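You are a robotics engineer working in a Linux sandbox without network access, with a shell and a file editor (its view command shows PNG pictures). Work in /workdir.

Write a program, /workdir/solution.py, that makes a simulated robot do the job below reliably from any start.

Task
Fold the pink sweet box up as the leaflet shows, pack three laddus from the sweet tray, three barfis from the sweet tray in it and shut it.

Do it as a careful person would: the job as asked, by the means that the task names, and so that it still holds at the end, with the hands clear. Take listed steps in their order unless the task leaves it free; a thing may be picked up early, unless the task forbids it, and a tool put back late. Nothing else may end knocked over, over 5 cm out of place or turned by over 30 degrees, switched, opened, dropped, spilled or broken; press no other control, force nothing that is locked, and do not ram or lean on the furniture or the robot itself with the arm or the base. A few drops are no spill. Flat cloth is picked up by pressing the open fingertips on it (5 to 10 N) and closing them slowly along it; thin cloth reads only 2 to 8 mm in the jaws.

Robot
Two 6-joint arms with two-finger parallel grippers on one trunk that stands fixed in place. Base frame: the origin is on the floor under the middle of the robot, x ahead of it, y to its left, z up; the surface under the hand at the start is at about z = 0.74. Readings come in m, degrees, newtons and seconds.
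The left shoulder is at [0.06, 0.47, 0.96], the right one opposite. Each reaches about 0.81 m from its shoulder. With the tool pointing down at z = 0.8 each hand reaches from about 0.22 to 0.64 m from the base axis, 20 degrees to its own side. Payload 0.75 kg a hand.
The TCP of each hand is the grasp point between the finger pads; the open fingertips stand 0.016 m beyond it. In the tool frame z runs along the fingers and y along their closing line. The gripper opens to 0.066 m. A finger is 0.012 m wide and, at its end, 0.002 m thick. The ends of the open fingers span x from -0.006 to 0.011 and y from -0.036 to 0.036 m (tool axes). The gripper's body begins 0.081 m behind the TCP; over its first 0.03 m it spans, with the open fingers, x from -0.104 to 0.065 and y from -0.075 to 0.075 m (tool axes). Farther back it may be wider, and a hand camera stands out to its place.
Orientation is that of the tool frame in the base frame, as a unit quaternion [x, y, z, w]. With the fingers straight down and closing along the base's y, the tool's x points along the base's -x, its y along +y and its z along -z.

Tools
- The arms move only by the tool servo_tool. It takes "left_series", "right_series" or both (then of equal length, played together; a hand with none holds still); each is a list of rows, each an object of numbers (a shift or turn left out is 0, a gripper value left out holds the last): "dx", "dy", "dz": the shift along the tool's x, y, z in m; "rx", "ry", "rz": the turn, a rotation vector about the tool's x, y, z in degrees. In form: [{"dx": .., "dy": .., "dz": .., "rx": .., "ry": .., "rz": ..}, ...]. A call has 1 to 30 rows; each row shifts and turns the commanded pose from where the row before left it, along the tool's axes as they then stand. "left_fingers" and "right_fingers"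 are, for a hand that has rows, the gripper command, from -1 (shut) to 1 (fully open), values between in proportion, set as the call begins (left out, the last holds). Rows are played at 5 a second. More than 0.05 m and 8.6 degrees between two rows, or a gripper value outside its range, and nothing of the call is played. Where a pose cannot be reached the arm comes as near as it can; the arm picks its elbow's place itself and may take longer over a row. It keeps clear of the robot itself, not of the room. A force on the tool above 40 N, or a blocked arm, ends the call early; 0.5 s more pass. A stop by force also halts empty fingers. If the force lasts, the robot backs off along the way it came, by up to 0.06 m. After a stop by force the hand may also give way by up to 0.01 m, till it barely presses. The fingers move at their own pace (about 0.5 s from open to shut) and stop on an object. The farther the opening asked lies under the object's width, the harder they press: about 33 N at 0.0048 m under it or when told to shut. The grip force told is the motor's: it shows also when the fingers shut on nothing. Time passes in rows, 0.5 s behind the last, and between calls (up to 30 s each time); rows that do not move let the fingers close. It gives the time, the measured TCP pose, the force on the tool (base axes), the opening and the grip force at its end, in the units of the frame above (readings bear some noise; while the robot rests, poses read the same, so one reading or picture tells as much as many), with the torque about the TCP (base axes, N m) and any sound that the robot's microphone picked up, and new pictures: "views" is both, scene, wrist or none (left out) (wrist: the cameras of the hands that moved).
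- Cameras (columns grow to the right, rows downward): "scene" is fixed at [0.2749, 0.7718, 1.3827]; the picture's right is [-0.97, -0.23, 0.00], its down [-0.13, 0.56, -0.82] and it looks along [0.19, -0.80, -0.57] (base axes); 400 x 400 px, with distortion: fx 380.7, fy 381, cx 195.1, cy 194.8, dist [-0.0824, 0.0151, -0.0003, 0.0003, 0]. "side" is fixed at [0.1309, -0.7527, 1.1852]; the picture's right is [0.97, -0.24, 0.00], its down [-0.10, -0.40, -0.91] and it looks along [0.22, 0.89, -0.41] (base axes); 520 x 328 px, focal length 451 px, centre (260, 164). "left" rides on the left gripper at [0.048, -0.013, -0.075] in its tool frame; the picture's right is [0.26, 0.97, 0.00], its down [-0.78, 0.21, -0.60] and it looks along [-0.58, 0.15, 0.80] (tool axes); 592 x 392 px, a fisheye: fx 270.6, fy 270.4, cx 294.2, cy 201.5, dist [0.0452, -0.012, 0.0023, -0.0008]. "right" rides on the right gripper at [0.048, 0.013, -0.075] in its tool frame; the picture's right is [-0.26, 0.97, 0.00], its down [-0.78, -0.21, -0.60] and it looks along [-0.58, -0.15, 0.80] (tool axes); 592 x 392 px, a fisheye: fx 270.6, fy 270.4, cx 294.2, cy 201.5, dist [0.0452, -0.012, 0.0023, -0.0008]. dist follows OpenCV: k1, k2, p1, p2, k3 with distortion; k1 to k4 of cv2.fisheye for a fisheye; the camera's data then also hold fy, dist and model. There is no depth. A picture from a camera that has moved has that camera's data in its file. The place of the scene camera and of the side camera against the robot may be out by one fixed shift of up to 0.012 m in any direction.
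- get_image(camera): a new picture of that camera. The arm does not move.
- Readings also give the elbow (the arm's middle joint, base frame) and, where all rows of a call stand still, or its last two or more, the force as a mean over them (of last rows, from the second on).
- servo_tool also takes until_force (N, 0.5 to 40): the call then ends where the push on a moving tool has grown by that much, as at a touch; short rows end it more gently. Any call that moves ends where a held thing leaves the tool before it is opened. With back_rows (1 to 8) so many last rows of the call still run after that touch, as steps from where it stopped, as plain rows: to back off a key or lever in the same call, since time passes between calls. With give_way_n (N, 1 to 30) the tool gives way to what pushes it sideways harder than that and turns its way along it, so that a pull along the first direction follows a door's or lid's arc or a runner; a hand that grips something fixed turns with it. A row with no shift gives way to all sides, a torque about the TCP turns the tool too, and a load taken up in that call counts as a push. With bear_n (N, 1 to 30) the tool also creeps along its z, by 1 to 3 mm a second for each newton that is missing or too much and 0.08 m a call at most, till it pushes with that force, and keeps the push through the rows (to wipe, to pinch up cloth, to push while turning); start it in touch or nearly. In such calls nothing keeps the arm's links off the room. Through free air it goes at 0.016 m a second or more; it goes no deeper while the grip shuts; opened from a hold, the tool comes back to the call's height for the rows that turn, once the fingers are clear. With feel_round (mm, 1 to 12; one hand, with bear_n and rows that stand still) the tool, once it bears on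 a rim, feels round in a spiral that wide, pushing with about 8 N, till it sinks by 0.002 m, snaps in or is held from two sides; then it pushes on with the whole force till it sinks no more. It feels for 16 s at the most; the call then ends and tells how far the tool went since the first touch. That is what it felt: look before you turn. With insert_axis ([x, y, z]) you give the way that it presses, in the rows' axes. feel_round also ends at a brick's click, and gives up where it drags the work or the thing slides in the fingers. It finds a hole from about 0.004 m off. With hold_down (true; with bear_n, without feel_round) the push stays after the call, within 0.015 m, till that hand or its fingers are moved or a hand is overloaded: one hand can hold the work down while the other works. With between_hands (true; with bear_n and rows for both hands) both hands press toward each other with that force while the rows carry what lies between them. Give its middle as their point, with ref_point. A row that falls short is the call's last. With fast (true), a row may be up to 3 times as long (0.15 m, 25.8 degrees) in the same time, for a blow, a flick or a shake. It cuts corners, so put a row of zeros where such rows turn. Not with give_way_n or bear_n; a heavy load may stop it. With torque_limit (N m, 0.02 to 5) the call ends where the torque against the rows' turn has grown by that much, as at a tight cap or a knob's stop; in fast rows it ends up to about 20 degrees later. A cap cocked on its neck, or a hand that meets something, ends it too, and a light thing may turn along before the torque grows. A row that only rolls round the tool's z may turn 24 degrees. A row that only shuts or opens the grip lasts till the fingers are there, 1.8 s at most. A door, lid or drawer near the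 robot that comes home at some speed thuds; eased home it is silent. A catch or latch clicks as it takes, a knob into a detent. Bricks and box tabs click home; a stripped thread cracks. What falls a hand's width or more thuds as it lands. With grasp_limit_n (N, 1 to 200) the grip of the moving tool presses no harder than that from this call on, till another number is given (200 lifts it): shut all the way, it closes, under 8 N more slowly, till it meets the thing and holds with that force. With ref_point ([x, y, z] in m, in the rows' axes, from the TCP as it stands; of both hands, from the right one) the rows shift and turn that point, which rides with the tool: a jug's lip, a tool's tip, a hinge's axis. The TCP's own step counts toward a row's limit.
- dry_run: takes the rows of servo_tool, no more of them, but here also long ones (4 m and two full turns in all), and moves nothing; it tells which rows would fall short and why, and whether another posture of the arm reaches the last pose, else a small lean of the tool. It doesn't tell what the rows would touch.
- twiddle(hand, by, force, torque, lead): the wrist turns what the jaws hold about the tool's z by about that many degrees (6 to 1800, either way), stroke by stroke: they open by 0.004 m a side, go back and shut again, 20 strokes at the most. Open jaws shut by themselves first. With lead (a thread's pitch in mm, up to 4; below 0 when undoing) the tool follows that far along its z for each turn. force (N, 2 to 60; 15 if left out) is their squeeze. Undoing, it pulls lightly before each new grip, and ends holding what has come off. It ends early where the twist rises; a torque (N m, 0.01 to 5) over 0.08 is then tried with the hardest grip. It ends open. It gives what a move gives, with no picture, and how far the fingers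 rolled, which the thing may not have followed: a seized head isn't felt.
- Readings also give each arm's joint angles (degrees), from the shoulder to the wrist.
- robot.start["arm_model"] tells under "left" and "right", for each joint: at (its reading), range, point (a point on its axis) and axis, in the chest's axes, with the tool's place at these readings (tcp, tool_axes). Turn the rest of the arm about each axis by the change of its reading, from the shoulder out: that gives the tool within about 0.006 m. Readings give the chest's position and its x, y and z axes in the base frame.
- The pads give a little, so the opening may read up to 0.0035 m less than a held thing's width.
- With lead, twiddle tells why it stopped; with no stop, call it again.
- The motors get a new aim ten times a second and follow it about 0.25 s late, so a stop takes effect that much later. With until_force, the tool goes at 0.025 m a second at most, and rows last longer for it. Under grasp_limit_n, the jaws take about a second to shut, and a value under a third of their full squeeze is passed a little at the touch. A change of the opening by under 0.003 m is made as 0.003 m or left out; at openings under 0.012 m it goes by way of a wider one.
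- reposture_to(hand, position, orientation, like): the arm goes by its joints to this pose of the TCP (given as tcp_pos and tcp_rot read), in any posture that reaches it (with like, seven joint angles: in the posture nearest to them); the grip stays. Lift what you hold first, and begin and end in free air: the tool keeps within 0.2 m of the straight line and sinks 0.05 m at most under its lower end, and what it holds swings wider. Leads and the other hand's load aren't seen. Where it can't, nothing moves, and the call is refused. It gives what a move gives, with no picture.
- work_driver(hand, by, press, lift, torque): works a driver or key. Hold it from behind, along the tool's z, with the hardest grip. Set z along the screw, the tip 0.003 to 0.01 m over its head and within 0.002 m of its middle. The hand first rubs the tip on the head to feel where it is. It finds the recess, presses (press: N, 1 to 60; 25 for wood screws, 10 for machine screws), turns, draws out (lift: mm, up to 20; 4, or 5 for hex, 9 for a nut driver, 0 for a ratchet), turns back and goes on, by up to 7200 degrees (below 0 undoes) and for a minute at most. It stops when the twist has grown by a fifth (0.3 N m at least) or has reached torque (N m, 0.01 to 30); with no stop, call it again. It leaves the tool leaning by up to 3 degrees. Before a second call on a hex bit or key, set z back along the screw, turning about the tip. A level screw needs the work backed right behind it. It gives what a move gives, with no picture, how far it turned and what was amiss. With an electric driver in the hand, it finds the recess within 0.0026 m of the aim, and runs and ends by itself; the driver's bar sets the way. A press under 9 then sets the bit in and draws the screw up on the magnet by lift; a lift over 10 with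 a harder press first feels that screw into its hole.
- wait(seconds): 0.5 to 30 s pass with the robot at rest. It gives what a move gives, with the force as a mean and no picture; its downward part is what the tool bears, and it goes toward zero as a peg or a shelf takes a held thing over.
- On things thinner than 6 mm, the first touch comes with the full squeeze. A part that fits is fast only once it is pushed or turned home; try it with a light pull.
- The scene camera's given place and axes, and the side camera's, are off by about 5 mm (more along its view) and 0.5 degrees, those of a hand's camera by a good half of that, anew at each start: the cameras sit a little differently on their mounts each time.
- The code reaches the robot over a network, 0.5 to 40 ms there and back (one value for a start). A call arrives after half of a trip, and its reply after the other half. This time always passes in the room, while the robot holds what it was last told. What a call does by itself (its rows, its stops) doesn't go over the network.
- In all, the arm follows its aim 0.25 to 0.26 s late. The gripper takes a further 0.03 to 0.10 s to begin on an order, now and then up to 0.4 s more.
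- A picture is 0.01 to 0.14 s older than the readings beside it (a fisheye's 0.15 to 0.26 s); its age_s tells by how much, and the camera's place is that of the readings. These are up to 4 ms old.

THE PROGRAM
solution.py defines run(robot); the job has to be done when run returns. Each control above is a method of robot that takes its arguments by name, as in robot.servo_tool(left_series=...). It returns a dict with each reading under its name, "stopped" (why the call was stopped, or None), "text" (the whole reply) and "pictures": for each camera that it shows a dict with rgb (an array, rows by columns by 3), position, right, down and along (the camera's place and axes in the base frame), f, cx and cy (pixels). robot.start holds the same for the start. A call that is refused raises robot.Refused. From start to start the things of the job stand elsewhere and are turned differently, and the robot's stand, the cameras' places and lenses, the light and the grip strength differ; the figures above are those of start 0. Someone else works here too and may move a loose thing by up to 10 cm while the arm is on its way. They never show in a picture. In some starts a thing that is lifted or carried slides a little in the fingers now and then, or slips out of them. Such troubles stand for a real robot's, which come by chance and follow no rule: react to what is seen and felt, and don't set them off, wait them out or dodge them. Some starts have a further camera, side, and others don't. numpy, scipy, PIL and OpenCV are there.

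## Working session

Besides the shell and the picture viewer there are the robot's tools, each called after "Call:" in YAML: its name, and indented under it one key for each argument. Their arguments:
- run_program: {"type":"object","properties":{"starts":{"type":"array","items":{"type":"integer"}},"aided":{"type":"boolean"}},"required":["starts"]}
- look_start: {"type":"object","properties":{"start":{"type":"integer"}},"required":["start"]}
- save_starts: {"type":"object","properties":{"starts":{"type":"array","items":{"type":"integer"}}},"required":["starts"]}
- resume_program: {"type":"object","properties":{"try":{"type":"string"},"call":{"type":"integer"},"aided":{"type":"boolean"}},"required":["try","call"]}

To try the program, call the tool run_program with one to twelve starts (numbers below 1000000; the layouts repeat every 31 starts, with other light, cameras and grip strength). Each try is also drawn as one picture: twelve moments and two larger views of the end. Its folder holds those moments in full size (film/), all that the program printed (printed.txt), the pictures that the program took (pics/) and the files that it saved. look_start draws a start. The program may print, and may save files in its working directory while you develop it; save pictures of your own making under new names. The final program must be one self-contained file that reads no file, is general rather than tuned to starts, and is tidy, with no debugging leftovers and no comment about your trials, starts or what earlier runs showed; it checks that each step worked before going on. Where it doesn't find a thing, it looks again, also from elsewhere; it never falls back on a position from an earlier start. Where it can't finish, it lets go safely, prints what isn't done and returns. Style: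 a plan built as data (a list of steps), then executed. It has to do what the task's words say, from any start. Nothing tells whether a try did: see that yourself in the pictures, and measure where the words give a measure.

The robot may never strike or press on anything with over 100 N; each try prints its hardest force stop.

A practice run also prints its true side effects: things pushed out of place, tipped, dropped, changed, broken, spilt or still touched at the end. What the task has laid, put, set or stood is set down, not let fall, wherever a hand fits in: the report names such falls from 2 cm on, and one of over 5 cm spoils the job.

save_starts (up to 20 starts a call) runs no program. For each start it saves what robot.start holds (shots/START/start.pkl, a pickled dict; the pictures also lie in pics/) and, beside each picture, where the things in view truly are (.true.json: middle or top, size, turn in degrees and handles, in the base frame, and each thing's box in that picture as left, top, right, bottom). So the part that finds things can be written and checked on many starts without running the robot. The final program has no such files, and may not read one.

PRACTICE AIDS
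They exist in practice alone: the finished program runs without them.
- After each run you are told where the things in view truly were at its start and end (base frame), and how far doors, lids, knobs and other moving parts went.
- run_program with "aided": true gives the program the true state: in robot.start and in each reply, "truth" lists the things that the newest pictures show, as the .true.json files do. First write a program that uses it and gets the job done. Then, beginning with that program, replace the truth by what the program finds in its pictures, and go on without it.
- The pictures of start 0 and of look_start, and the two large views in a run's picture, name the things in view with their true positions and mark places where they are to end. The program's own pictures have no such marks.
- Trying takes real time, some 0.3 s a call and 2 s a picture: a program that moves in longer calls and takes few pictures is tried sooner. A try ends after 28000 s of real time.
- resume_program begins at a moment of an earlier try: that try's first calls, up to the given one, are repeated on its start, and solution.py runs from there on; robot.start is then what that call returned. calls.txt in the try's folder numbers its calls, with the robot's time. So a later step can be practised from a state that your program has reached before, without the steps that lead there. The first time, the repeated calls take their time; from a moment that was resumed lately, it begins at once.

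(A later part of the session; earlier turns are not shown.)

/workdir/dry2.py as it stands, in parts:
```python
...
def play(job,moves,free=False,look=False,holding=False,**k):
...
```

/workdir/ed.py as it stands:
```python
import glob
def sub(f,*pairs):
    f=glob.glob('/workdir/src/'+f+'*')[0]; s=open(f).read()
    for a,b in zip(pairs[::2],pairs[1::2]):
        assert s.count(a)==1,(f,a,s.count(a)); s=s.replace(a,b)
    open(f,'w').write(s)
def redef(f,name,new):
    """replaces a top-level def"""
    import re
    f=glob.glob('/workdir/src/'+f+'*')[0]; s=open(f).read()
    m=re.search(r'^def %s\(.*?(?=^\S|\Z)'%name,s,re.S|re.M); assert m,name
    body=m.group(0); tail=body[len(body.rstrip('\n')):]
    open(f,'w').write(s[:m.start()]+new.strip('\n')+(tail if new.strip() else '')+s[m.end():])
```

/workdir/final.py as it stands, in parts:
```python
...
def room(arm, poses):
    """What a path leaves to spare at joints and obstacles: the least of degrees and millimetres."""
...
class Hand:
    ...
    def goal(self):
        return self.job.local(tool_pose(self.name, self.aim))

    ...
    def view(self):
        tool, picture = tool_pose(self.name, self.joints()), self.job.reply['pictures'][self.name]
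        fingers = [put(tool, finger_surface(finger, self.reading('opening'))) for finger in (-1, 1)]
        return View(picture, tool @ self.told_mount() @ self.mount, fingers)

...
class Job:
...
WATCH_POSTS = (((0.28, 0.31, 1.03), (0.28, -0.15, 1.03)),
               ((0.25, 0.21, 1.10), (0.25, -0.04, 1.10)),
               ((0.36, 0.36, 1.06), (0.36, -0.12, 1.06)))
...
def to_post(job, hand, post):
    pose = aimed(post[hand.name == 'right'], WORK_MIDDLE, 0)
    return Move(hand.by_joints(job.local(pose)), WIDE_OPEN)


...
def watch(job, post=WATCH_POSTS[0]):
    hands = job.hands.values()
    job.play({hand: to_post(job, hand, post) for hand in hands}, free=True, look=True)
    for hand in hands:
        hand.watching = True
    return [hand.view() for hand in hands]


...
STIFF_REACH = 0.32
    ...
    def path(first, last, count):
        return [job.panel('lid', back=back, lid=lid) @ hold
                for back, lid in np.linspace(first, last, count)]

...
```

```bash
cd /workdir && sed -n 150,500p src/h_folding.py
```

```text
    pose = hand.at(np.c_[np.cross(across, down), across, down], on_blank(ear, 112, -92))
    hover(job, hand, shifted(pose, -down * 0.06), 0.035)
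    hand.through([pose], 0.012)
    hand.grip(0.001, 0.006)
    tip_over(job, hand, 'front', 32)
    job.angles['front'] = 15
    hand.let_go(0.025, 0.06)


def on_inner(job, front, top, inner, radius):
    """A place on the face of the inner wall that the fingers push on."""
    panel = job.panel('inner', front=front, top=top, inner=inner)
    return on_blank(panel, ROLL_X, -120.8 - radius, -1.4)


def raise_flat_front(job, hand, finger):
    """The shut fingers scoop up the strip's end; the inner one then pushes it over the ears."""
    start = np.array([job.angles[name] for name in ('front', 'top', 'inner')])
    if start[1:].sum() < 30:
        start = np.array([min(start[0], 12), 0, 0])

    def pose(state, opening, back=0.0):
        total = sum(state)
        axes = leaning(180, 0, np.interp(total, [55, 100, 130, 168], [-23, -14, -14, -28]))
        if total < 104:
            depth = np.interp(total, [12, 30], [0.012, 0.015])
            point = tip(finger, opening) + Y * finger * finger_thickness(depth) - UP * depth
            return at(axes, on_inner(job, *state, 44) - Y * back, point)
        place = on_inner(job, *state, np.interp(total, [104, 150], [29, 31]))
        place = place - mm(0, sin(total), cos(total)) * 1.5 - Y * back
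        return at(axes, place, tip(finger, opening + 0.003))

    hand.point = tip()
    hover(job, hand, shifted(pose(start, 0, 0.018), UP * 0.10), 0)
    hand.through([shifted(pose(start, 0, 0.017), UP * 0.03)], 0.02, free=True)
    hand.through([pose(start, 0, 0.016)])
    hand.through([pose(start, 0, -0.002)], 0.004, push=Y * 4)
    states = np.linspace(start, np.maximum(start, (92, 42, 14)), 13)
    hand.through([pose(state, 0) for state in states[:5]], 0.008, push=Y * 2)
    hand.point = tip(finger, WIDE_OPEN)
    hand.through([pose(state, WIDE_OPEN) for state in states[4:]], 0.008,
                 opening=WIDE_OPEN, push=Y * 3)
    hand.through([pose((91, 58, 19), WIDE_OPEN)], 0.008, push=Y * 3 - UP * 2)


def raise_curled_front(job, hand, finger):
    """The outer finger pushes up a front wall that has sprung back from an earlier roll."""
    def pose(front, off=0.0):
        wall = job.panel('front', front=front)
        return hand.at(leaning(180, 0, -45), on_blank(wall, ROLL_X, -104, -1.4 - off))

    hand.point, rest = tip(-finger, WIDE_OPEN), job.angles['front']
    hover(job, hand, pose(rest, 8) @ frame(origin=-UP * 0.06), WIDE_OPEN)
    hand.through([pose(rest, 8)], free=True)
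    hand.through([pose(front) for front in np.linspace(rest, 90, 5)], 0.008, push=Y * 6)
    hand.through([pose(90)], opening=0.052)


def follow_box(job, hand, hold):
    """Takes the box's place from a hand that holds it in this pose."""
    job.box = level(job.box @ hand.pose() @ inverse(hold))


def roll_front(job):
    """Raises the front wall, rolls the inner wall over the ears and keeps both pinched.

    The left hand holds the left side upright meanwhile, as a stop for the wall. The right hand's
    outer finger keeps the wall against that stop, while its inner one bends the inner wall down.
    """
    hand, finger = job.right, np.sign(leaning(180)[1, 1])
    hold = at(leaning(-90, 3, 32), mm(-91, 25, WALL_GRIP_HEIGHT), tip())
    take_wall(job, job.left, 'left side', hold)
    job.angles['left side'] = 90
    job.left.stay(3, push=-UP * 19)
    held, curled = job.box @ job.left.pose(), job.angles['top'] + job.angles['inner'] > 80
    (raise_curled_front if curled else raise_flat_front)(job, hand, finger)
    follow_box(job, job.left, job.local(held))
    for total, slack in ((168, 0.01), (168, 0), (188, 0), (205, 0), (220, 0), (235, 0), (247, 0)):
        top = np.interp(total, [168, 180, 225], [58, 70, 90])
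        lean = np.interp(total, [168, 200, 262], [-28, -15, -PINCH_LEAN])
        place = on_inner(job, 90, top, total - 90 - top, np.interp(total, [180, 240], [31, 33]))
        opening = (place[1] + 0.0704) / cos(lean) + slack
        hand.point = tip(finger, opening)
        push = (Y * np.interp(total, [205, 235], [5, 1])
                - UP * np.interp(total, [168, 190, 235], [2, 7, 10]))
        hand.through([hand.at(leaning(180, 0, lean), place + Y * 0.002)], 0.006,
                     opening=opening, push=push)
    hand.point = tip()
    pinch = hand.at(leaning(180, 0, -PINCH_LEAN), mm(ROLL_X, FRONT_WALL_MIDDLE, 20))
    hand.move([pinch] * 5, opening=0, push=-UP * 10)
    if hand.reading('opening') > 0.012:
        hand.move([hand.pose()] * 4, push=UP * 4)
        hand.move([pinch] * 3, push=-UP * 10)
    hand.check_hold(0.005, 0.012)
    job.angles.update(LOCKED_FRONT, top=70, inner=110)
    job.left.let_go(0.025, 0.06)


def lock_front(job):
    """The left hand presses the tabs home while the right one, guiding them, eases its grip."""
    left, right, axes = job.left, job.right, leaning(-90, -16, 8)
    left.point, clicks = tip(), job.sounds.count('click')
    hover(job, left, left.at(axes, mm(-74, -63.5, 90)), 0)
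    left.through([left.at(axes, mm(-74, -63.5, 56))], free=True)
    for press in (26, 29, 31):
        right.stay(3, opening=0, grasp_limit_n=10)
        left.move([left.at(axes, mm(-74, -63.5, 47))] * 8, push=-UP * press)
        for grip, opening in ((4, 0), (1, 0), (FULL_GRIP, 0.03)):
            if job.sounds.count('click') == clicks:
                right.stay(3, opening=opening, grasp_limit_n=grip)
        if job.sounds.count('click') > clicks:
            break
        left.stay(4, push=-UP * 8)
        right.grip(0.005, 0.012)
    right.stay(3, opening=0.05, grasp_limit_n=FULL_GRIP)
    right.let_go(0.05, 0.07)
    job.wait(3)
    job.angles.update(top=88, inner=92)
    left.rise(0.05)


def fold_front(job, site):
    """Rolls the front wall, takes the box by it to where both hands have room, and locks it."""
    hand = job.right
    roll_front(job)
    x, y, z = put(hand.pose(), hand.point) / MM
    job.box = job.box @ frame(origin=mm(0, y - FRONT_WALL_MIDDLE, 0))
    route = [job.local(place) for place in line(job.box, site, 0.008, 2.5)]
    parts, friction = ramp(np.linspace(0, 1, len(route)), 0.4, 1), 2.5 * unit(route[-1][:3, 3])
    grips = [hand.at(leaning(180, 22 * part, PINCH_LEAN * (part - 1)), mm(x, FRONT_WALL_MIDDLE, z))
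             for part in parts]
    hand.move([place @ grip for place, grip in zip(route, grips)],
              push=[friction - UP * 6] * len(route))
    hand.stay(1, push=-UP * 6)
    job.box = site
    follow_box(job, hand, hand.goal())
    lock_front(job)


def front_is_locked(job):
    """Whether the tabs have clicked and the wall stands, which then fixes all angles round it."""
    locked = 'click' in job.sounds and job.angles['front'] > 68
    if locked:
        job.angles.update(LOCKED_FRONT)
    return locked


def firm_ear(job, side):
    """The shut fingers bend a back ear once more, so that it springs back only to square."""
    hand, name, top = job.left, f'{side} back ear', 156
    surface = np.r_[finger_surface(-1, 0), finger_surface(1, 0)]

    def pose(angle, off=0.0):
        ear = job.panel(name, **{name: angle})
        place = on_blank(ear, 120 * SIGN[side], 93)
        return touching(BOX.panels[name], ear, hand.at(leaning(180, -8, 32), place), surface, off)

    hand.point = tip()
    start = min(job.angles[name] - 10, 52)
    hover(job, hand, shifted(pose(start, 0.006), UP * 0.045), 0)
    hand.through([pose(start, 0.006)], free=True)
    hand.through([pose(angle) for angle in np.linspace(start + 10, top, 10)])
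    job.wait(6)
    hand.through([pose(angle, 0.003) for angle in np.linspace(top, 85, 5)[1:]])
    job.angles[name] = 90
    hand.rise(0.045)


def fold_back(job):
    """Tips the box on its back wall, once no ear stands over that."""
    take_wall(job, job.right, 'front', wall_pose('front', 180))
    for side in SIGN:
        firm_ear(job, side)
    job.right.let_go(0.03, 0.06)
    park(job, job.right)
    take_wall(job, job.left, 'front', wall_pose('front', 180))
    tip_over(job, job.left, 'back', 94)
    job.angles['back'] = 43
    job.left.let_go(0.035, 0.06)


def in_plane(panel_frame, direction, flip):
    """Axes of a hand that pinches this panel, its fingers along that direction of the blank."""
    along = panel_frame[:3, :3] @ [cos(direction), sin(direction), 0]
    across = panel_frame[:3, 2] * flip
    return np.c_[np.cross(across, along), across, along]


def clasp(job, hand, name, place, direction, flip, opening, back, look=False):
    """Pinches a raised panel from its edge."""
    panel = job.panel(name)
    hand.point = tip()
    pose = hand.at(in_plane(panel, direction, flip), on_blank(panel, *place))
    if look:
        hover(job, hand, pose @ frame(origin=-UP * back), opening)
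    else:
        hand.swing(pose @ frame(origin=-UP * back), opening=opening)
    hand.through([pose], 0.012, free=True)
    hand.grip(0.001, 0.008)


def lid_hold(job, hand):
    return inverse(job.panel('lid')) @ hand.pose()


def follow_lid(job, hand, hold):
    """Takes the lid's place from the hand that holds it."""
    hand.check_hold(0.001)
    job.box = job.box @ hand.pose() @ inverse(hold) @ inverse(job.panel('lid'))


def raise_lid(job):
    """Creases the lid, which then stands about upright; the left hand keeps hold of it."""
    hand = job.left
    clasp(job, hand, 'lid', (-68, 196), -33, 1, 0.05, 0.06, look=True)
    hold, start, top = lid_hold(job, hand), (job.angles['back'], job.angles['lid']), (78, 64)

    def path(first, last, count):
        return [job.panel('lid', back=back, lid=lid) @ hold
                for back, lid in np.linspace(first, last, count)]

    hand.through(path(start, top, 14), push=-UP * 3)
    job.wait(8)
    hand.through(path(top, (50, 34), 8), push=NO_PUSH)
    job.angles.update(back=42, lid=42)
    follow_lid(job, hand, hold)
    return hold


def bend_flap(job, hand, name, place, direction, flip):
    """Pinches a flap of the held lid and turns it square; it springs back about half way."""
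    top, start = 95, job.angles[name]
    clasp(job, hand, name, place, direction, flip, 0.035, 0.05)
    (centre, axis), held = BOX.crease(name, job.angles), hand.goal()

    def turn(first, last, rows):
        hand.move([about(centre, axis, angle - start) @ held
                   for angle in np.linspace(first, last, rows + 1)[1:]])

    turn(start, top, 20)
    job.wait(5)
    job.angles[name] = 55
    turn(top, 55, 6)
    hand.let_go(0.025, 0.05)


def flatten_wing(job, hand):
    """With one finger behind the lid, the other folds the bent wing flat on it and keeps hold."""
    name, lid, radius, opening = f'{hand.name} wing', job.panel('lid'), 0.027, 0.05
    finger, inside, outward = hand.sign, lid[:3, 2], lid[:3, 0] * hand.sign
    axes = in_plane(lid, 90 + 105 * hand.sign, finger)
    crease = on_blank(lid, 86.8 * hand.sign, 180)

    def pose(angle, opening, off=0.0):
        along = outward * cos(angle) + inside * sin(angle)
        behind = outward * sin(angle) - inside * cos(angle)
        place = crease + along * radius + behind * (CARD / 2 + off) + outward * 0.0013
        return at(axes, place, tip(finger, opening))

    start = job.angles[name] - 15
    hand.point = tip(finger, opening)
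    hand.swing(pose(start, opening, 0.004) @ frame(origin=-UP * 0.04), opening=opening)
    hand.through([pose(start, opening, 0.006)], 0.012, free=True)
    hand.through([pose(angle, opening) for angle in np.linspace(start, 100, 6)], push=-outward * 5)
    for angle in (120, 140):
        opening = radius * sin(angle) + 0.006
        hand.point = tip(finger, opening)
        hand.through([pose(angle, opening)], 0.004, opening=opening, push=-outward * 5 * sin(angle))
    hand.point = tip()
    hand.through([hand.at(axes, crease - outward * 0.019 + inside * CARD / 2)] * 4, 0.004,
                 opening=0, push=NO_PUSH)
    job.angles[name] = 172
    job.play({each: Move([each.pose()] * 2, None, NO_PUSH) for each in job.hands.values()})


def fold_flaps(job):
    """The hands take turns at holding the lid, while the other one folds its flaps."""
    left, right = job.left, job.right
    hold = raise_lid(job)
    for name, place, direction, flip in (('tuck', (48, 258), 202, -1),
                                         ('right wing', (104, 192), 236, 1)):
        if job.angles[name] < 35:
            bend_flap(job, right, name, place, direction, flip)
            follow_lid(job, left, hold)
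    flatten_wing(job, right)
    follow_lid(job, left, hold)
    hold = lid_hold(job, right)
    left.let_go(0.04, 0.06)
    follow_lid(job, right, hold)
    if job.angles['left wing'] < 35:
        bend_flap(job, left, 'left wing', (-104, 192), -60, -1)
        follow_lid(job, right, hold)
    flatten_wing(job, left)
    right.let_go(0.06, 0.07)
    job.wait(4)
    left.let_go(0.06, 0.07)
    job.angles.update({'left wing': 100, 'right wing': 100})


def stop_front(job, hand):
    """Sets both fingertips against the front wall."""
    axes = leaning(90, 0, -30)
    hand.point = tip() + X * 0.005
    hover(job, hand, hand.at(axes, mm(0, -90, 70)), 0.06)
    hand.through([hand.at(axes, mm(0, -80, 22)), hand.at(axes, mm(0, -71, 22))], free=True)


def shut_lid(job):
    """The left hand lays the lid down, a finger behind the back wall; the right guides the tuck."""
    left, right, opening = job.left, job.right, 0.064
    finger = -np.sign(leaning(180)[1, 1])

    def on_lid(back, lid, off=0.0):
        place = on_blank(job.panel('lid', back=back, lid=lid), 0, 169, -2.4 - off)
        lean = np.degrees(np.arccos(np.clip((0.0704 - place[1]) / opening, -1, 1)))
        return left.at(leaning(180, 0, min(lean, 50)), place)

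    def on_tuck(lid, tuck, off=0.0):
        flap = job.panel('tuck', back=88, lid=lid, tuck=tuck)
        return right.at(leaning(90, 0, -33), on_blank(flap, 0, 264, -1.4 - off))

    stop_front(job, right)
    left.point = tip(finger, opening)
    start, tuck, tucked = (job.angles['back'], job.angles['lid']), job.angles['tuck'], 110
    hover(job, left, shifted(on_lid(*start, 30), UP * 0.04), opening)
    left.through([on_lid(*start, 8)], free=True)
    for states in (np.linspace(start, (70, 46), 5), np.linspace((75, 46), (88, 62), 6)):
        inward = job.panel('lid', back=states[-1][0], lid=states[-1][1])[:3, 2]
        left.through([on_lid(*state) for state in states], push=inward * 4)
    job.angles.update(back=88, lid=62)
    right.through([shifted(right.goal(), -Y * 0.03), shifted(on_tuck(62, tuck - 10, 10), -Y * 0.03),
                   on_tuck(62, tuck - 10, 6)], 0.012, opening=0.05, free=True)
    bending = right.straight([on_tuck(62, angle) for angle in np.linspace(tuck, tucked, 7)])
    job.play({right: Move(bending, None, Y * 4),
              left: Move([left.goal()] * 6, None, -Y * 4 - UP)})
    for angles in ((66, 70, 74), (77.5, 81)):
        job.play({right: Move([on_tuck(angle, tucked) for angle in angles]),
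                  left: Move([on_lid(88, angle) for angle in angles], None, -Y * 4 - UP * 3)})
    job.play({right: Move(right.straight([shifted(right.goal(), mm(0, -25, 10))]), None, NO_PUSH),
              left: Move([left.goal()] * 3, None, -UP * 5)})
    left.move([on_lid(90, angle) for angle in (83, 86, 88, 90, 90)], push=-UP * 14)
    job.wait(3)
    left.move([on_lid(86, 94)] * 3)
    job.wait(5)
    job.angles.update(SHUT_LID)
    left.rise(0.06)
    right.rise(0.04)
```

```bash
cd /workdir; awk '/^=== 17/{p=1} /^=== 18/{p=0} p' runs/091_start51/log.txt | cut -c1-330 | head -60
```

```text
=== 17 pack laddu number 3 @464
## moving the box to (374,8,-9.4)
465 1116s bring>shift_box>take_wall>hover L25 e2.5,-3.3,7.6 F-1,-0,2 o37.9/0 R25 e-0.9,-0.4,0.8 F2,2,-1 o66.0/0  
    sight_box (326,46,4.5) moved 2.7,1.1,0.3 err 1.3,2.2,0.5 m158 s0.91
466 1118s bring>shift_box>take_wall L8 e1.7,0.4,1.4 F-2,2,1 o37.9/0  
467 1120s bring>shift_box>take_wall>grip L4 e2.8,-1.2,1.3 F-0,-1,7 o8.4/33 [325,42,741,4] beR90 
468 1122s bring>shift_box L8 e0.9,-0.7,3.2 F-2,3,0 o8.4/33 [370,5,743,-10,t1] 
469 1123s bring>shift_box>let_go L2 e1.8,-1.7,3.1 F-1,-0,0 o30.5/0 [370,5,741,-10] top83 
470 1124s bring>shift_box>let_go L3 e1.3,-0.5,-0.3 F4,-4,-0 o30.5/0  
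471 1126s bring>inspect>watch L19 e95.0,-220.6,-124.6 F-1,1,-1 o66.0/0 
      JOINTS [57.7, 51.2, 0.0, 50.6, -2.8, 81.3, 48.5] cmd [-17.3  -3.3 122.2 -44.7  67.6   4.9] [315.3 254.1 966. ] aim [-17.   -3.1 122.1 -43.9  69.1   6.5] read [0.3644, 0.0069, 0.8414] 
      TEXT clock: 1126.0 left joints allow a turn about the tool's z of: [220.0, -120.0] right joints allow a turn about the tool's z of: [170.0, -180.0] stops so far: 1 stopped in row 7 (left hand): the arm was blocked; the commanded pose is now the measured one 
      R19 e7.8,-11.3,-0.3 F2,2,-2 o66.0/0  {'stopped': 'stopped in row 7 (left hand): the arm was blocked; the commanded pose is now the measured one'}
!! TROUBLE stopped in row 7 (left hand): the arm was blocked; the commanded pose is now the measured one bring>inspect>watch>harmless_stop
472 1127s stand_back>start_afresh>renew  
473 1128s stand_back>start_afresh>renew  
474 1128s stand_back L2 e-0.5,-0.0,1.5 F0,-1,-1 o66.0/0  
475 1129s stand_back>let_go L2 e-0.4,0.0,1.6 F2,-1,-1 o66.0/0  
476 1130s stand_back>let_go L3 e-0.0,2.2,0.9 F-2,3,-1 o66.0/0  
477 1132s stand_back R2 e0.0,0.0,0.0 F1,1,-1 o66.0/0  
## moved; believed (330,50,5.0)
478 1134s pack>take_sweet>tray_views R11 e0.4,1.3,0.2 F-2,-2,-1 o66.0/0  
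    find laddu (324,42,0.0)-2.2,-1.6 (419,25,0.0)-2.9,-1.5 (511,-160,0.0)-2.9,1.0
    find barfi (438,-234,6.0)0.4,1.1,5 (363,-233,0.0)0.4,1.6,4 (515,-236,14.0)1.2,0.3,8
    fit_tray (438,-192,90.8) moved -0.1,-0.1,0.0 err -0.3,1.0,-0.2 m96 s0.79
    fit_tray (438,-192,90.8) moved -0.1,-0.1,0.0 err -0.3,1.0,-0.2 m96 s0.79
    grasp laddu [ 31. -74.] (90, 0.0095, 0.056) 0.1s
479 1138s pack>take_sweet>swing R16 e1.7,-0.5,0.3 F-3,-2,0 o57.1/0  
    fit laddu (515,-159,0.0) 0.9,1.7 0.80
480 1139s pack>take_sweet R2 e0.3,-0.0,0.7 F-3,-1,1 o57.1/0  
481 1140s pack>take_sweet R4 e-1.2,-0.2,0.8 F0,0,2 o57.1/0  
482 1142s pack>take_sweet>grip_gently R6 e-2.8,-0.9,-3.1 F-3,-1,0 o34.8/7  
483 1146s pack R22 e78.2,-114.8,-1.2 F-2,-6,-0 o33.6/4 
      JOINTS [46.0, 42.9, 0.0, 73.2, 16.8, 51.8, 126.3] cmd [ 60.1  50.2  57.1  13.   56.8 141.1] [331.8  78.8 829.1] aim [ 60.5  50.8  57.5  12.   57.2 140.3] read [0.4172, -0.0341, 0.8181] 
      TEXT clock: 1145.5 right hand out of reach, approached as far as the arm can: row 14 (row 14: the arm would meet the other arm; short by 0.015 m and 0.0 degrees) right joints allow a turn about the tool's z of: [40.0, -300.0] stops so far: 1 
       {'right hand out of reach, appro': 'row 14 (row 14: the arm would meet the other arm; short by 0.015 m and 0.0 degrees)'}
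!! TROUBLE a pose is out of reach pack>harmless_stop
REFUSED reposture_to pack>start_afresh>renew it found no way there; nothing moved
484 1146s pack>start_afresh>renew  
485 1147s pack R1 e0.9,0.2,-0.0 F2,1,-0 o33.6/4  
486 1148s pack>rise>start_afresh>renew  
487 1148s pack>rise>start_afresh>renew  
488 1149s pack>rise R1 e0.3,-1.3,-2.2 F2,2,-3 o33.6/4  
489 1153s pack R18 e-0.4,0.5,-0.5 F-3,-1,0 o33.6/4  
490 1155s pack>set_down R7 e0.1,-0.3,-0.6 F0,1,1 o33.6/5  
491 1157s pack>set_down R3 e-0.6,0.5,-1.5 F1,0,0 o43.4/0  
492 1158s pack>set_down>rise R4 e1.0,-0.5,-3.1 F-0,-0,-3 o43.4/0  
493 1159s stand_back L2 e0.0,1.0,2.1 F3,-6,0 o66.0/0  
494 1160s stand_back>let_go L2 e0.0,1.0,2.2 F3,-6,0 o66.0/0  
495 1162s stand_back>let_go L4 e-11.2,24.9,-44.6 F2,-2,1 o66.0/0 
      JOINTS [58.1, 58.6, 0.0, 22.8, -3.5, 112.5, 46.9] cmd [-58.2  58.   22.    3.5 112.9 -46.9] [352.4  19.7 926.2] aim [-57.8  58.9  11.2   3.7 114.1 -45.3] read [0.3523, 0.0208, 0.9169] 
      TEXT clock: 1161.5 left joints allow a turn about the tool's z of: [220.0, -120.0] stops so far: 1 
       
496 1162s stand_back R2 e1.7,0.2,-0.3 F-3,-1,0 o43.4/0  
497 1164s stand_back>let_go R2 e1.6,-0.4,0.2 F-3,-1,1 o55.4/0  
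498 1165s stand_back>let_go R3 e1.4,-0.3,-2.8 F1,-0,-1 o55.4/0  
499 1168s inspect>watch L16 e-1.2,0.5,2.4 F3,-1,-0 o66.0/0 R16 e0.2,0.7,-2.9 F2,2,0 o65.5/0  
   fit_box (369,6,-9.1) err -1.1,1.1,0.9 m537 s0.83 0.2s
500 1173s count_packed>hover L17 e-3.0,0.2,-1.0 F-2,-1,-1 o66.0/0 R17 e1.3,1.0,0.4 F-1,-3,1 o65.5/0  
    sight_box (369,7,-9.1) moved 0.1,0.7,-0.0 err -1.0,1.8,0.9 m123 s0.88
```

```bash
cd /workdir && python3 - <<'E'
from ed import *
redef('f','watch','''def watch(job, post=WATCH_POSTS[0]):
    """Views from both hands; the one with the shorter way waits till the other has made room."""
    moves = {hand: to_post(job, hand, post) for hand in job.hands.values()}
    rows = max(len(move.path) for move in moves.values())
    for hand, move in moves.items():
        move.path[:0] = [hand.goal()] * (rows - len(move.path))
    job.play(moves, free=True, look=True)
    for hand in moves:
        hand.watching = True
    return [hand.view() for hand in moves]
''')
E
./stub "tries=4"; python3 dry2.py 5 | tail
```

```text
5 379 l5 r5 bring2:18 l5 r5 bring11:7 bring14:7 bring15:7
   15 l bring>shift_box>take_wall {'plat': 10}
   15 l bring>shift_box {'box': 1}
   20 r pack {'leaf': 11}
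   21 l shut_lid {'box': 1}
   21 l shut_lid {'jump': 7}
```

Call:
run_program:
  starts: [53,54,55,57,58,59,60,61,77,78,79,87]
  aided: true

```text
start 53: the program ran to its end; ended at 1052 s after 431 calls; force stops 0; side effects: none; picture: runs/092_start53/film.png
truly, at the start (base frame, m): pink sweet box middle [0.366, 0.217, 0.741], turned -110.0 degrees; laddu middle [0.417, -0.061, 0.76], turned 154.0 degrees; pink sweet box inside top [0.367, 0.217, 0.743], turned -110.0 degrees; laddu middle [0.376, -0.205, 0.76], turned 74.0 degrees; laddu middle [0.397, -0.133, 0.76], turned 114.0 degrees; barfi middle [0.49, -0.082, 0.754], turned -10.0 degrees; barfi middle [0.449, -0.226, 0.754], turned -20.0 degrees; barfi middle [0.47, -0.154, 0.754], turned -15.0 degrees; pink sweet box right side middle [0.326, 0.11, 0.741], turned to 0.0 degrees (shut 90.0, open 0.0); pink sweet box right back ear middle [0.412, 0.079, 0.741], turned to 0.0 degrees (shut 90.0, open 0.0); sweet tray middle [0.433, -0.144, 0.747], turned -16.0 degrees; pink sweet box right front ear middle [0.238, 0.143, 0.741], turned to -0.0 degrees (shut 90.0, open 0.0); pink sweet box back wall middle [0.452, 0.185, 0.741], turned to -0.0 degrees (shut 90.0, open 0.0); pink sweet box front wall middle [0.28, 0.249, 0.741], turned to -0.0 degrees (shut 90.0, open 0.0); pink sweet box wall top middle [0.255, 0.258, 0.741], turned to -0.0 degrees (shut 90.0, open 0.0); pink sweet box right lid wing middle [0.499, 0.057, 0.741], turned to 0.0 degrees (shut 90.0, open 0.0)
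truly, at the end (base frame, m): pink sweet box middle [0.331, 0.075, 0.741], turned 4.0 degrees; laddu middle [0.283, 0.1, 0.759], turned 78.0 degrees; pink sweet box inside top [0.331, 0.077, 0.743], turned 4.0 degrees; laddu middle [0.378, 0.109, 0.759], turned 7.0 degrees; laddu middle [0.329, 0.106, 0.759], turned 47.0 degrees; barfi middle [0.281, 0.056, 0.753], turned -88.0 degrees; barfi middle [0.384, 0.062, 0.753], turned -82.0 degrees; barfi middle [0.332, 0.056, 0.753], turned -86.0 degrees; sweet tray middle [0.432, -0.145, 0.747], turned -16.0 degrees; pink sweet box wall top middle [0.336, 0.009, 0.787], turned to 88.3 degrees (shut 90.0, open 0.0); pink sweet box front wall middle [0.336, 0.006, 0.764], turned to 89.4 degrees (shut 90.0, open 0.0); pink sweet box right front ear middle [0.398, 0.014, 0.764], turned to 89.6 degrees (shut 90.0, open 0.0); pink sweet box inner wall middle [0.335, 0.013, 0.765], turned to 90.8 degrees (shut 90.0, open 0.0); pink sweet box lid flap middle [0.335, 0.018, 0.764], turned to 85.2 degrees (shut 90.0, open 0.0); pink sweet box left front ear middle [0.273, 0.005, 0.764], turned to 89.6 degrees (shut 90.0, open 0.0); pink sweet box lid middle [0.33, 0.082, 0.785], turned to 94.4 degrees (shut 90.0, open 0.0)
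truly, parts that move: pink sweet box right side turns from 90 (shut) to 0 (open) degrees: 0 at the start, 0 to 136.3 on the way, 89.6 at the end; pink sweet box right back ear turns from 90 (shut) to 0 (open) degrees: 0 at the start, -3.9 to 157.3 on the way, 89.4 at the end; pink sweet box right front ear turns from 90 (shut) to 0 (open) degrees: -0 at the start, -4 to 137 on the way, 89.6 at the end; pink sweet box back wall turns from 90 (shut) to 0 (open) degrees: -0 at the start, -0.8 to 90.7 on the way, 87.4 at the end; pink sweet box front wall turns from 90 (shut) to 0 (open) degrees: -0 at the start, -0 to 90.7 on the way, 89.4 at the end; pink sweet box wall top turns from 90 (shut) to 0 (open) degrees: -0 at the start, -0.8 to 94.2 on the way, 88.3 at the end; pink sweet box right lid wing turns from 90 (shut) to 0 (open) degrees: 0 at the start, 0 to 172 on the way, 102.8 at the end; pink sweet box inner wall turns from 90 (shut) to 0 (open) degrees: 0 at the start, -0.7 to 110.3 on the way, 90.8 at the end
The box is folded, packed and shut.

start 54: the program ran to its end; ended at 1023 s after 416 calls; force stops 0; side effects: none; picture: runs/092_start54/film.png
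truly, at the start (base frame, m): pink sweet box middle [0.317, 0.177, 0.741], turned -97.0 degrees; laddu middle [0.519, -0.115, 0.76], turned -47.0 degrees; pink sweet box inside top [0.318, 0.177, 0.743], turned -97.0 degrees; laddu middle [0.515, -0.04, 0.76], turned -87.0 degrees; laddu middle [0.523, -0.19, 0.76], turned -7.0 degrees; barfi middle [0.439, -0.044, 0.754], turned 179.0 degrees; barfi middle [0.443, -0.119, 0.754], turned -176.0 degrees; barfi middle [0.447, -0.194, 0.754], turned -171.0 degrees; pink sweet box right side middle [0.302, 0.064, 0.741], turned to 0.0 degrees (shut 90.0, open 0.0); pink sweet box right front ear middle [0.209, 0.076, 0.741], turned to -0.0 degrees (shut 90.0, open 0.0); pink sweet box right back ear middle [0.393, 0.053, 0.741], turned to 0.0 degrees (shut 90.0, open 0.0); pink sweet box front wall middle [0.225, 0.189, 0.741], turned to -0.0 degrees (shut 90.0, open 0.0); pink sweet box wall top middle [0.2, 0.192, 0.741], turned to -0.0 degrees (shut 90.0, open 0.0); pink sweet box back wall middle [0.408, 0.166, 0.741], turned to -0.0 degrees (shut 90.0, open 0.0); pink sweet box inner wall middle [0.175, 0.195, 0.741], turned to 0.0 degrees (shut 90.0, open 0.0); pink sweet box right lid wing middle [0.483, 0.052, 0.741], turned to 0.0 degrees (shut 90.0, open 0.0)
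truly, at the end (base frame, m): pink sweet box middle [0.33, 0.083, 0.741], turned 3.0 degrees; laddu middle [0.281, 0.109, 0.759], turned 83.0 degrees; pink sweet box inside top [0.33, 0.085, 0.743], turned 3.0 degrees; laddu middle [0.378, 0.111, 0.759], turned 43.0 degrees; laddu middle [0.331, 0.112, 0.759], turned 3.0 degrees; barfi middle [0.281, 0.064, 0.753], turned -89.0 degrees; barfi middle [0.327, 0.069, 0.753], turned -92.0 degrees; barfi middle [0.377, 0.061, 0.753], turned -86.0 degrees; pink sweet box wall top middle [0.333, 0.017, 0.787], turned to 85.8 degrees (shut 90.0, open 0.0); sweet tray middle [0.48, -0.12, 0.747], turned -177.0 degrees; pink sweet box front wall middle [0.333, 0.014, 0.764], turned to 89.4 degrees (shut 90.0, open 0.0); pink sweet box right front ear middle [0.396, 0.02, 0.764], turned to 89.6 degrees (shut 90.0, open 0.0); pink sweet box inner wall middle [0.333, 0.021, 0.765], turned to 93.3 degrees (shut 90.0, open 0.0); pink sweet box lid flap middle [0.333, 0.025, 0.762], turned to 84.1 degrees (shut 90.0, open 0.0); pink sweet box left front ear middle [0.27, 0.014, 0.764], turned to 89.6 degrees (shut 90.0, open 0.0); pink sweet box lid middle [0.33, 0.09, 0.783], turned to 95.5 degrees (shut 90.0, open 0.0)
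truly, parts that move: pink sweet box right side turns from 90 (shut) to 0 (open) degrees: 0 at the start, 0 to 137.3 on the way, 88.9 at the end; pink sweet box right front ear turns from 90 (shut) to 0 (open) degrees: -0 at the start, -6 to 141.2 on the way, 89.6 at the end; pink sweet box right back ear turns from 90 (shut) to 0 (open) degrees: 0 at the start, -5.9 to 158.5 on the way, 89.4 at the end; pink sweet box front wall turns from 90 (shut) to 0 (open) degrees: -0 at the start, -0 to 91 on the way, 89.4 at the end; pink sweet box wall top turns from 90 (shut) to 0 (open) degrees: -0 at the start, -0 to 93.9 on the way, 85.8 at the end; pink sweet box back wall turns from 90 (shut) to 0 (open) degrees: -0 at the start, -0.9 to 90.9 on the way, 87.5 at the end; pink sweet box inner wall turns from 90 (shut) to 0 (open) degrees: 0 at the start, 0 to 109.9 on the way, 93.3 at the end; pink sweet box right lid wing turns from 90 (shut) to 0 (open) degrees: 0 at the start, 0 to 172 on the way, 102.8 at the end
The box is folded, packed and shut.

start 55: the program ran to its end; ended at 1043 s after 434 calls; force stops 0; side effects: none; picture: runs/092_start55/film.png
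truly, at the start (base frame, m): pink sweet box middle [0.324, 0.179, 0.741], turned -59.0 degrees; laddu middle [0.512, -0.16, 0.76], turned -165.0 degrees; pink sweet box inside top [0.325, 0.18, 0.743], turned -59.0 degrees; laddu middle [0.439, -0.179, 0.76], turned -125.0 degrees; laddu middle [0.367, -0.197, 0.76], turned -85.0 degrees; barfi middle [0.493, -0.086, 0.754], turned 101.0 degrees; barfi middle [0.347, -0.124, 0.754], turned 111.0 degrees; barfi middle [0.42, -0.105, 0.754], turned 106.0 degrees; sweet tray middle [0.43, -0.142, 0.747], turned 105.0 degrees; pink sweet box front wall middle [0.245, 0.132, 0.741], turned to -0.0 degrees (shut 90.0, open 0.0); pink sweet box wall top middle [0.223, 0.118, 0.741], turned to -0.0 degrees (shut 90.0, open 0.0); pink sweet box right front ear middle [0.302, 0.033, 0.741], turned to -0.0 degrees (shut 90.0, open 0.0); pink sweet box inner wall middle [0.201, 0.105, 0.741], turned to 0.0 degrees (shut 90.0, open 0.0); pink sweet box right side middle [0.383, 0.082, 0.741], turned to 0.0 degrees (shut 90.0, open 0.0); pink sweet box left front ear middle [0.184, 0.228, 0.741], turned to -0.0 degrees (shut 90.0, open 0.0); pink sweet box back wall middle [0.402, 0.227, 0.741], turned to -0.0 degrees (shut 90.0, open 0.0)
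truly, at the end (base frame, m): pink sweet box middle [0.326, 0.037, 0.741], turned 6.0 degrees; laddu middle [0.276, 0.064, 0.759], turned -134.0 degrees; pink sweet box inside top [0.326, 0.039, 0.743], turned 6.0 degrees; laddu middle [0.371, 0.072, 0.759], turned -175.0 degrees; laddu middle [0.325, 0.066, 0.759], turned -108.0 degrees; barfi middle [0.279, 0.018, 0.753], turned 95.0 degrees; barfi middle [0.38, 0.03, 0.753], turned 96.0 degrees; barfi middle [0.329, 0.023, 0.753], turned 96.0 degrees; pink sweet box wall top middle [0.333, -0.029, 0.787], turned to 85.8 degrees (shut 90.0, open 0.0); sweet tray middle [0.427, -0.142, 0.747], turned 105.0 degrees; pink sweet box front wall middle [0.333, -0.032, 0.764], turned to 89.4 degrees (shut 90.0, open 0.0); pink sweet box inner wall middle [0.332, -0.025, 0.765], turned to 93.3 degrees (shut 90.0, open 0.0); pink sweet box right front ear middle [0.395, -0.022, 0.764], turned to 89.6 degrees (shut 90.0, open 0.0); pink sweet box lid flap middle [0.332, -0.02, 0.762], turned to 84.1 degrees (shut 90.0, open 0.0); pink sweet box left front ear middle [0.27, -0.035, 0.764], turned to 89.6 degrees (shut 90.0, open 0.0); pink sweet box lid middle [0.325, 0.044, 0.783], turned to 95.5 degrees (shut 90.0, open 0.0)
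truly, parts that move: pink sweet box front wall turns from 90 (shut) to 0 (open) degrees: -0 at the start, -0 to 90.7 on the way, 89.4 at the end; pink sweet box wall top turns from 90 (shut) to 0 (open) degrees: -0 at the start, -0 to 92.6 on the way, 85.8 at the end; pink sweet box right front ear turns from 90 (shut) to 0 (open) degrees: -0 at the start, -9.2 to 142.5 on the way, 89.6 at the end; pink sweet box inner wall turns from 90 (shut) to 0 (open) degrees: 0 at the start, 0 to 110.4 on the way, 93.3 at the end; pink sweet box right side turns from 90 (shut) to 0 (open) degrees: 0 at the start, 0 to 138.8 on the way, 88.9 at the end; pink sweet box left front ear turns from 90 (shut) to 0 (open) degrees: -0 at the start, -3.1 to 144.9 on the way, 89.6 at the end; pink sweet box back wall turns from 90 (shut) to 0 (open) degrees: -0 at the start, -0.1 to 90.6 on the way, 87.5 at the end; pink sweet box left side turns from 90 (shut) to 0 (open) degrees: 0 at the start, 0 to 135.9 on the way, 89.2 at the end
The box is folded, packed and shut.

start 57: the program ran to its end; ended at 1048 s after 424 calls; force stops 0; side effects: none; picture: runs/092_start57/film.png
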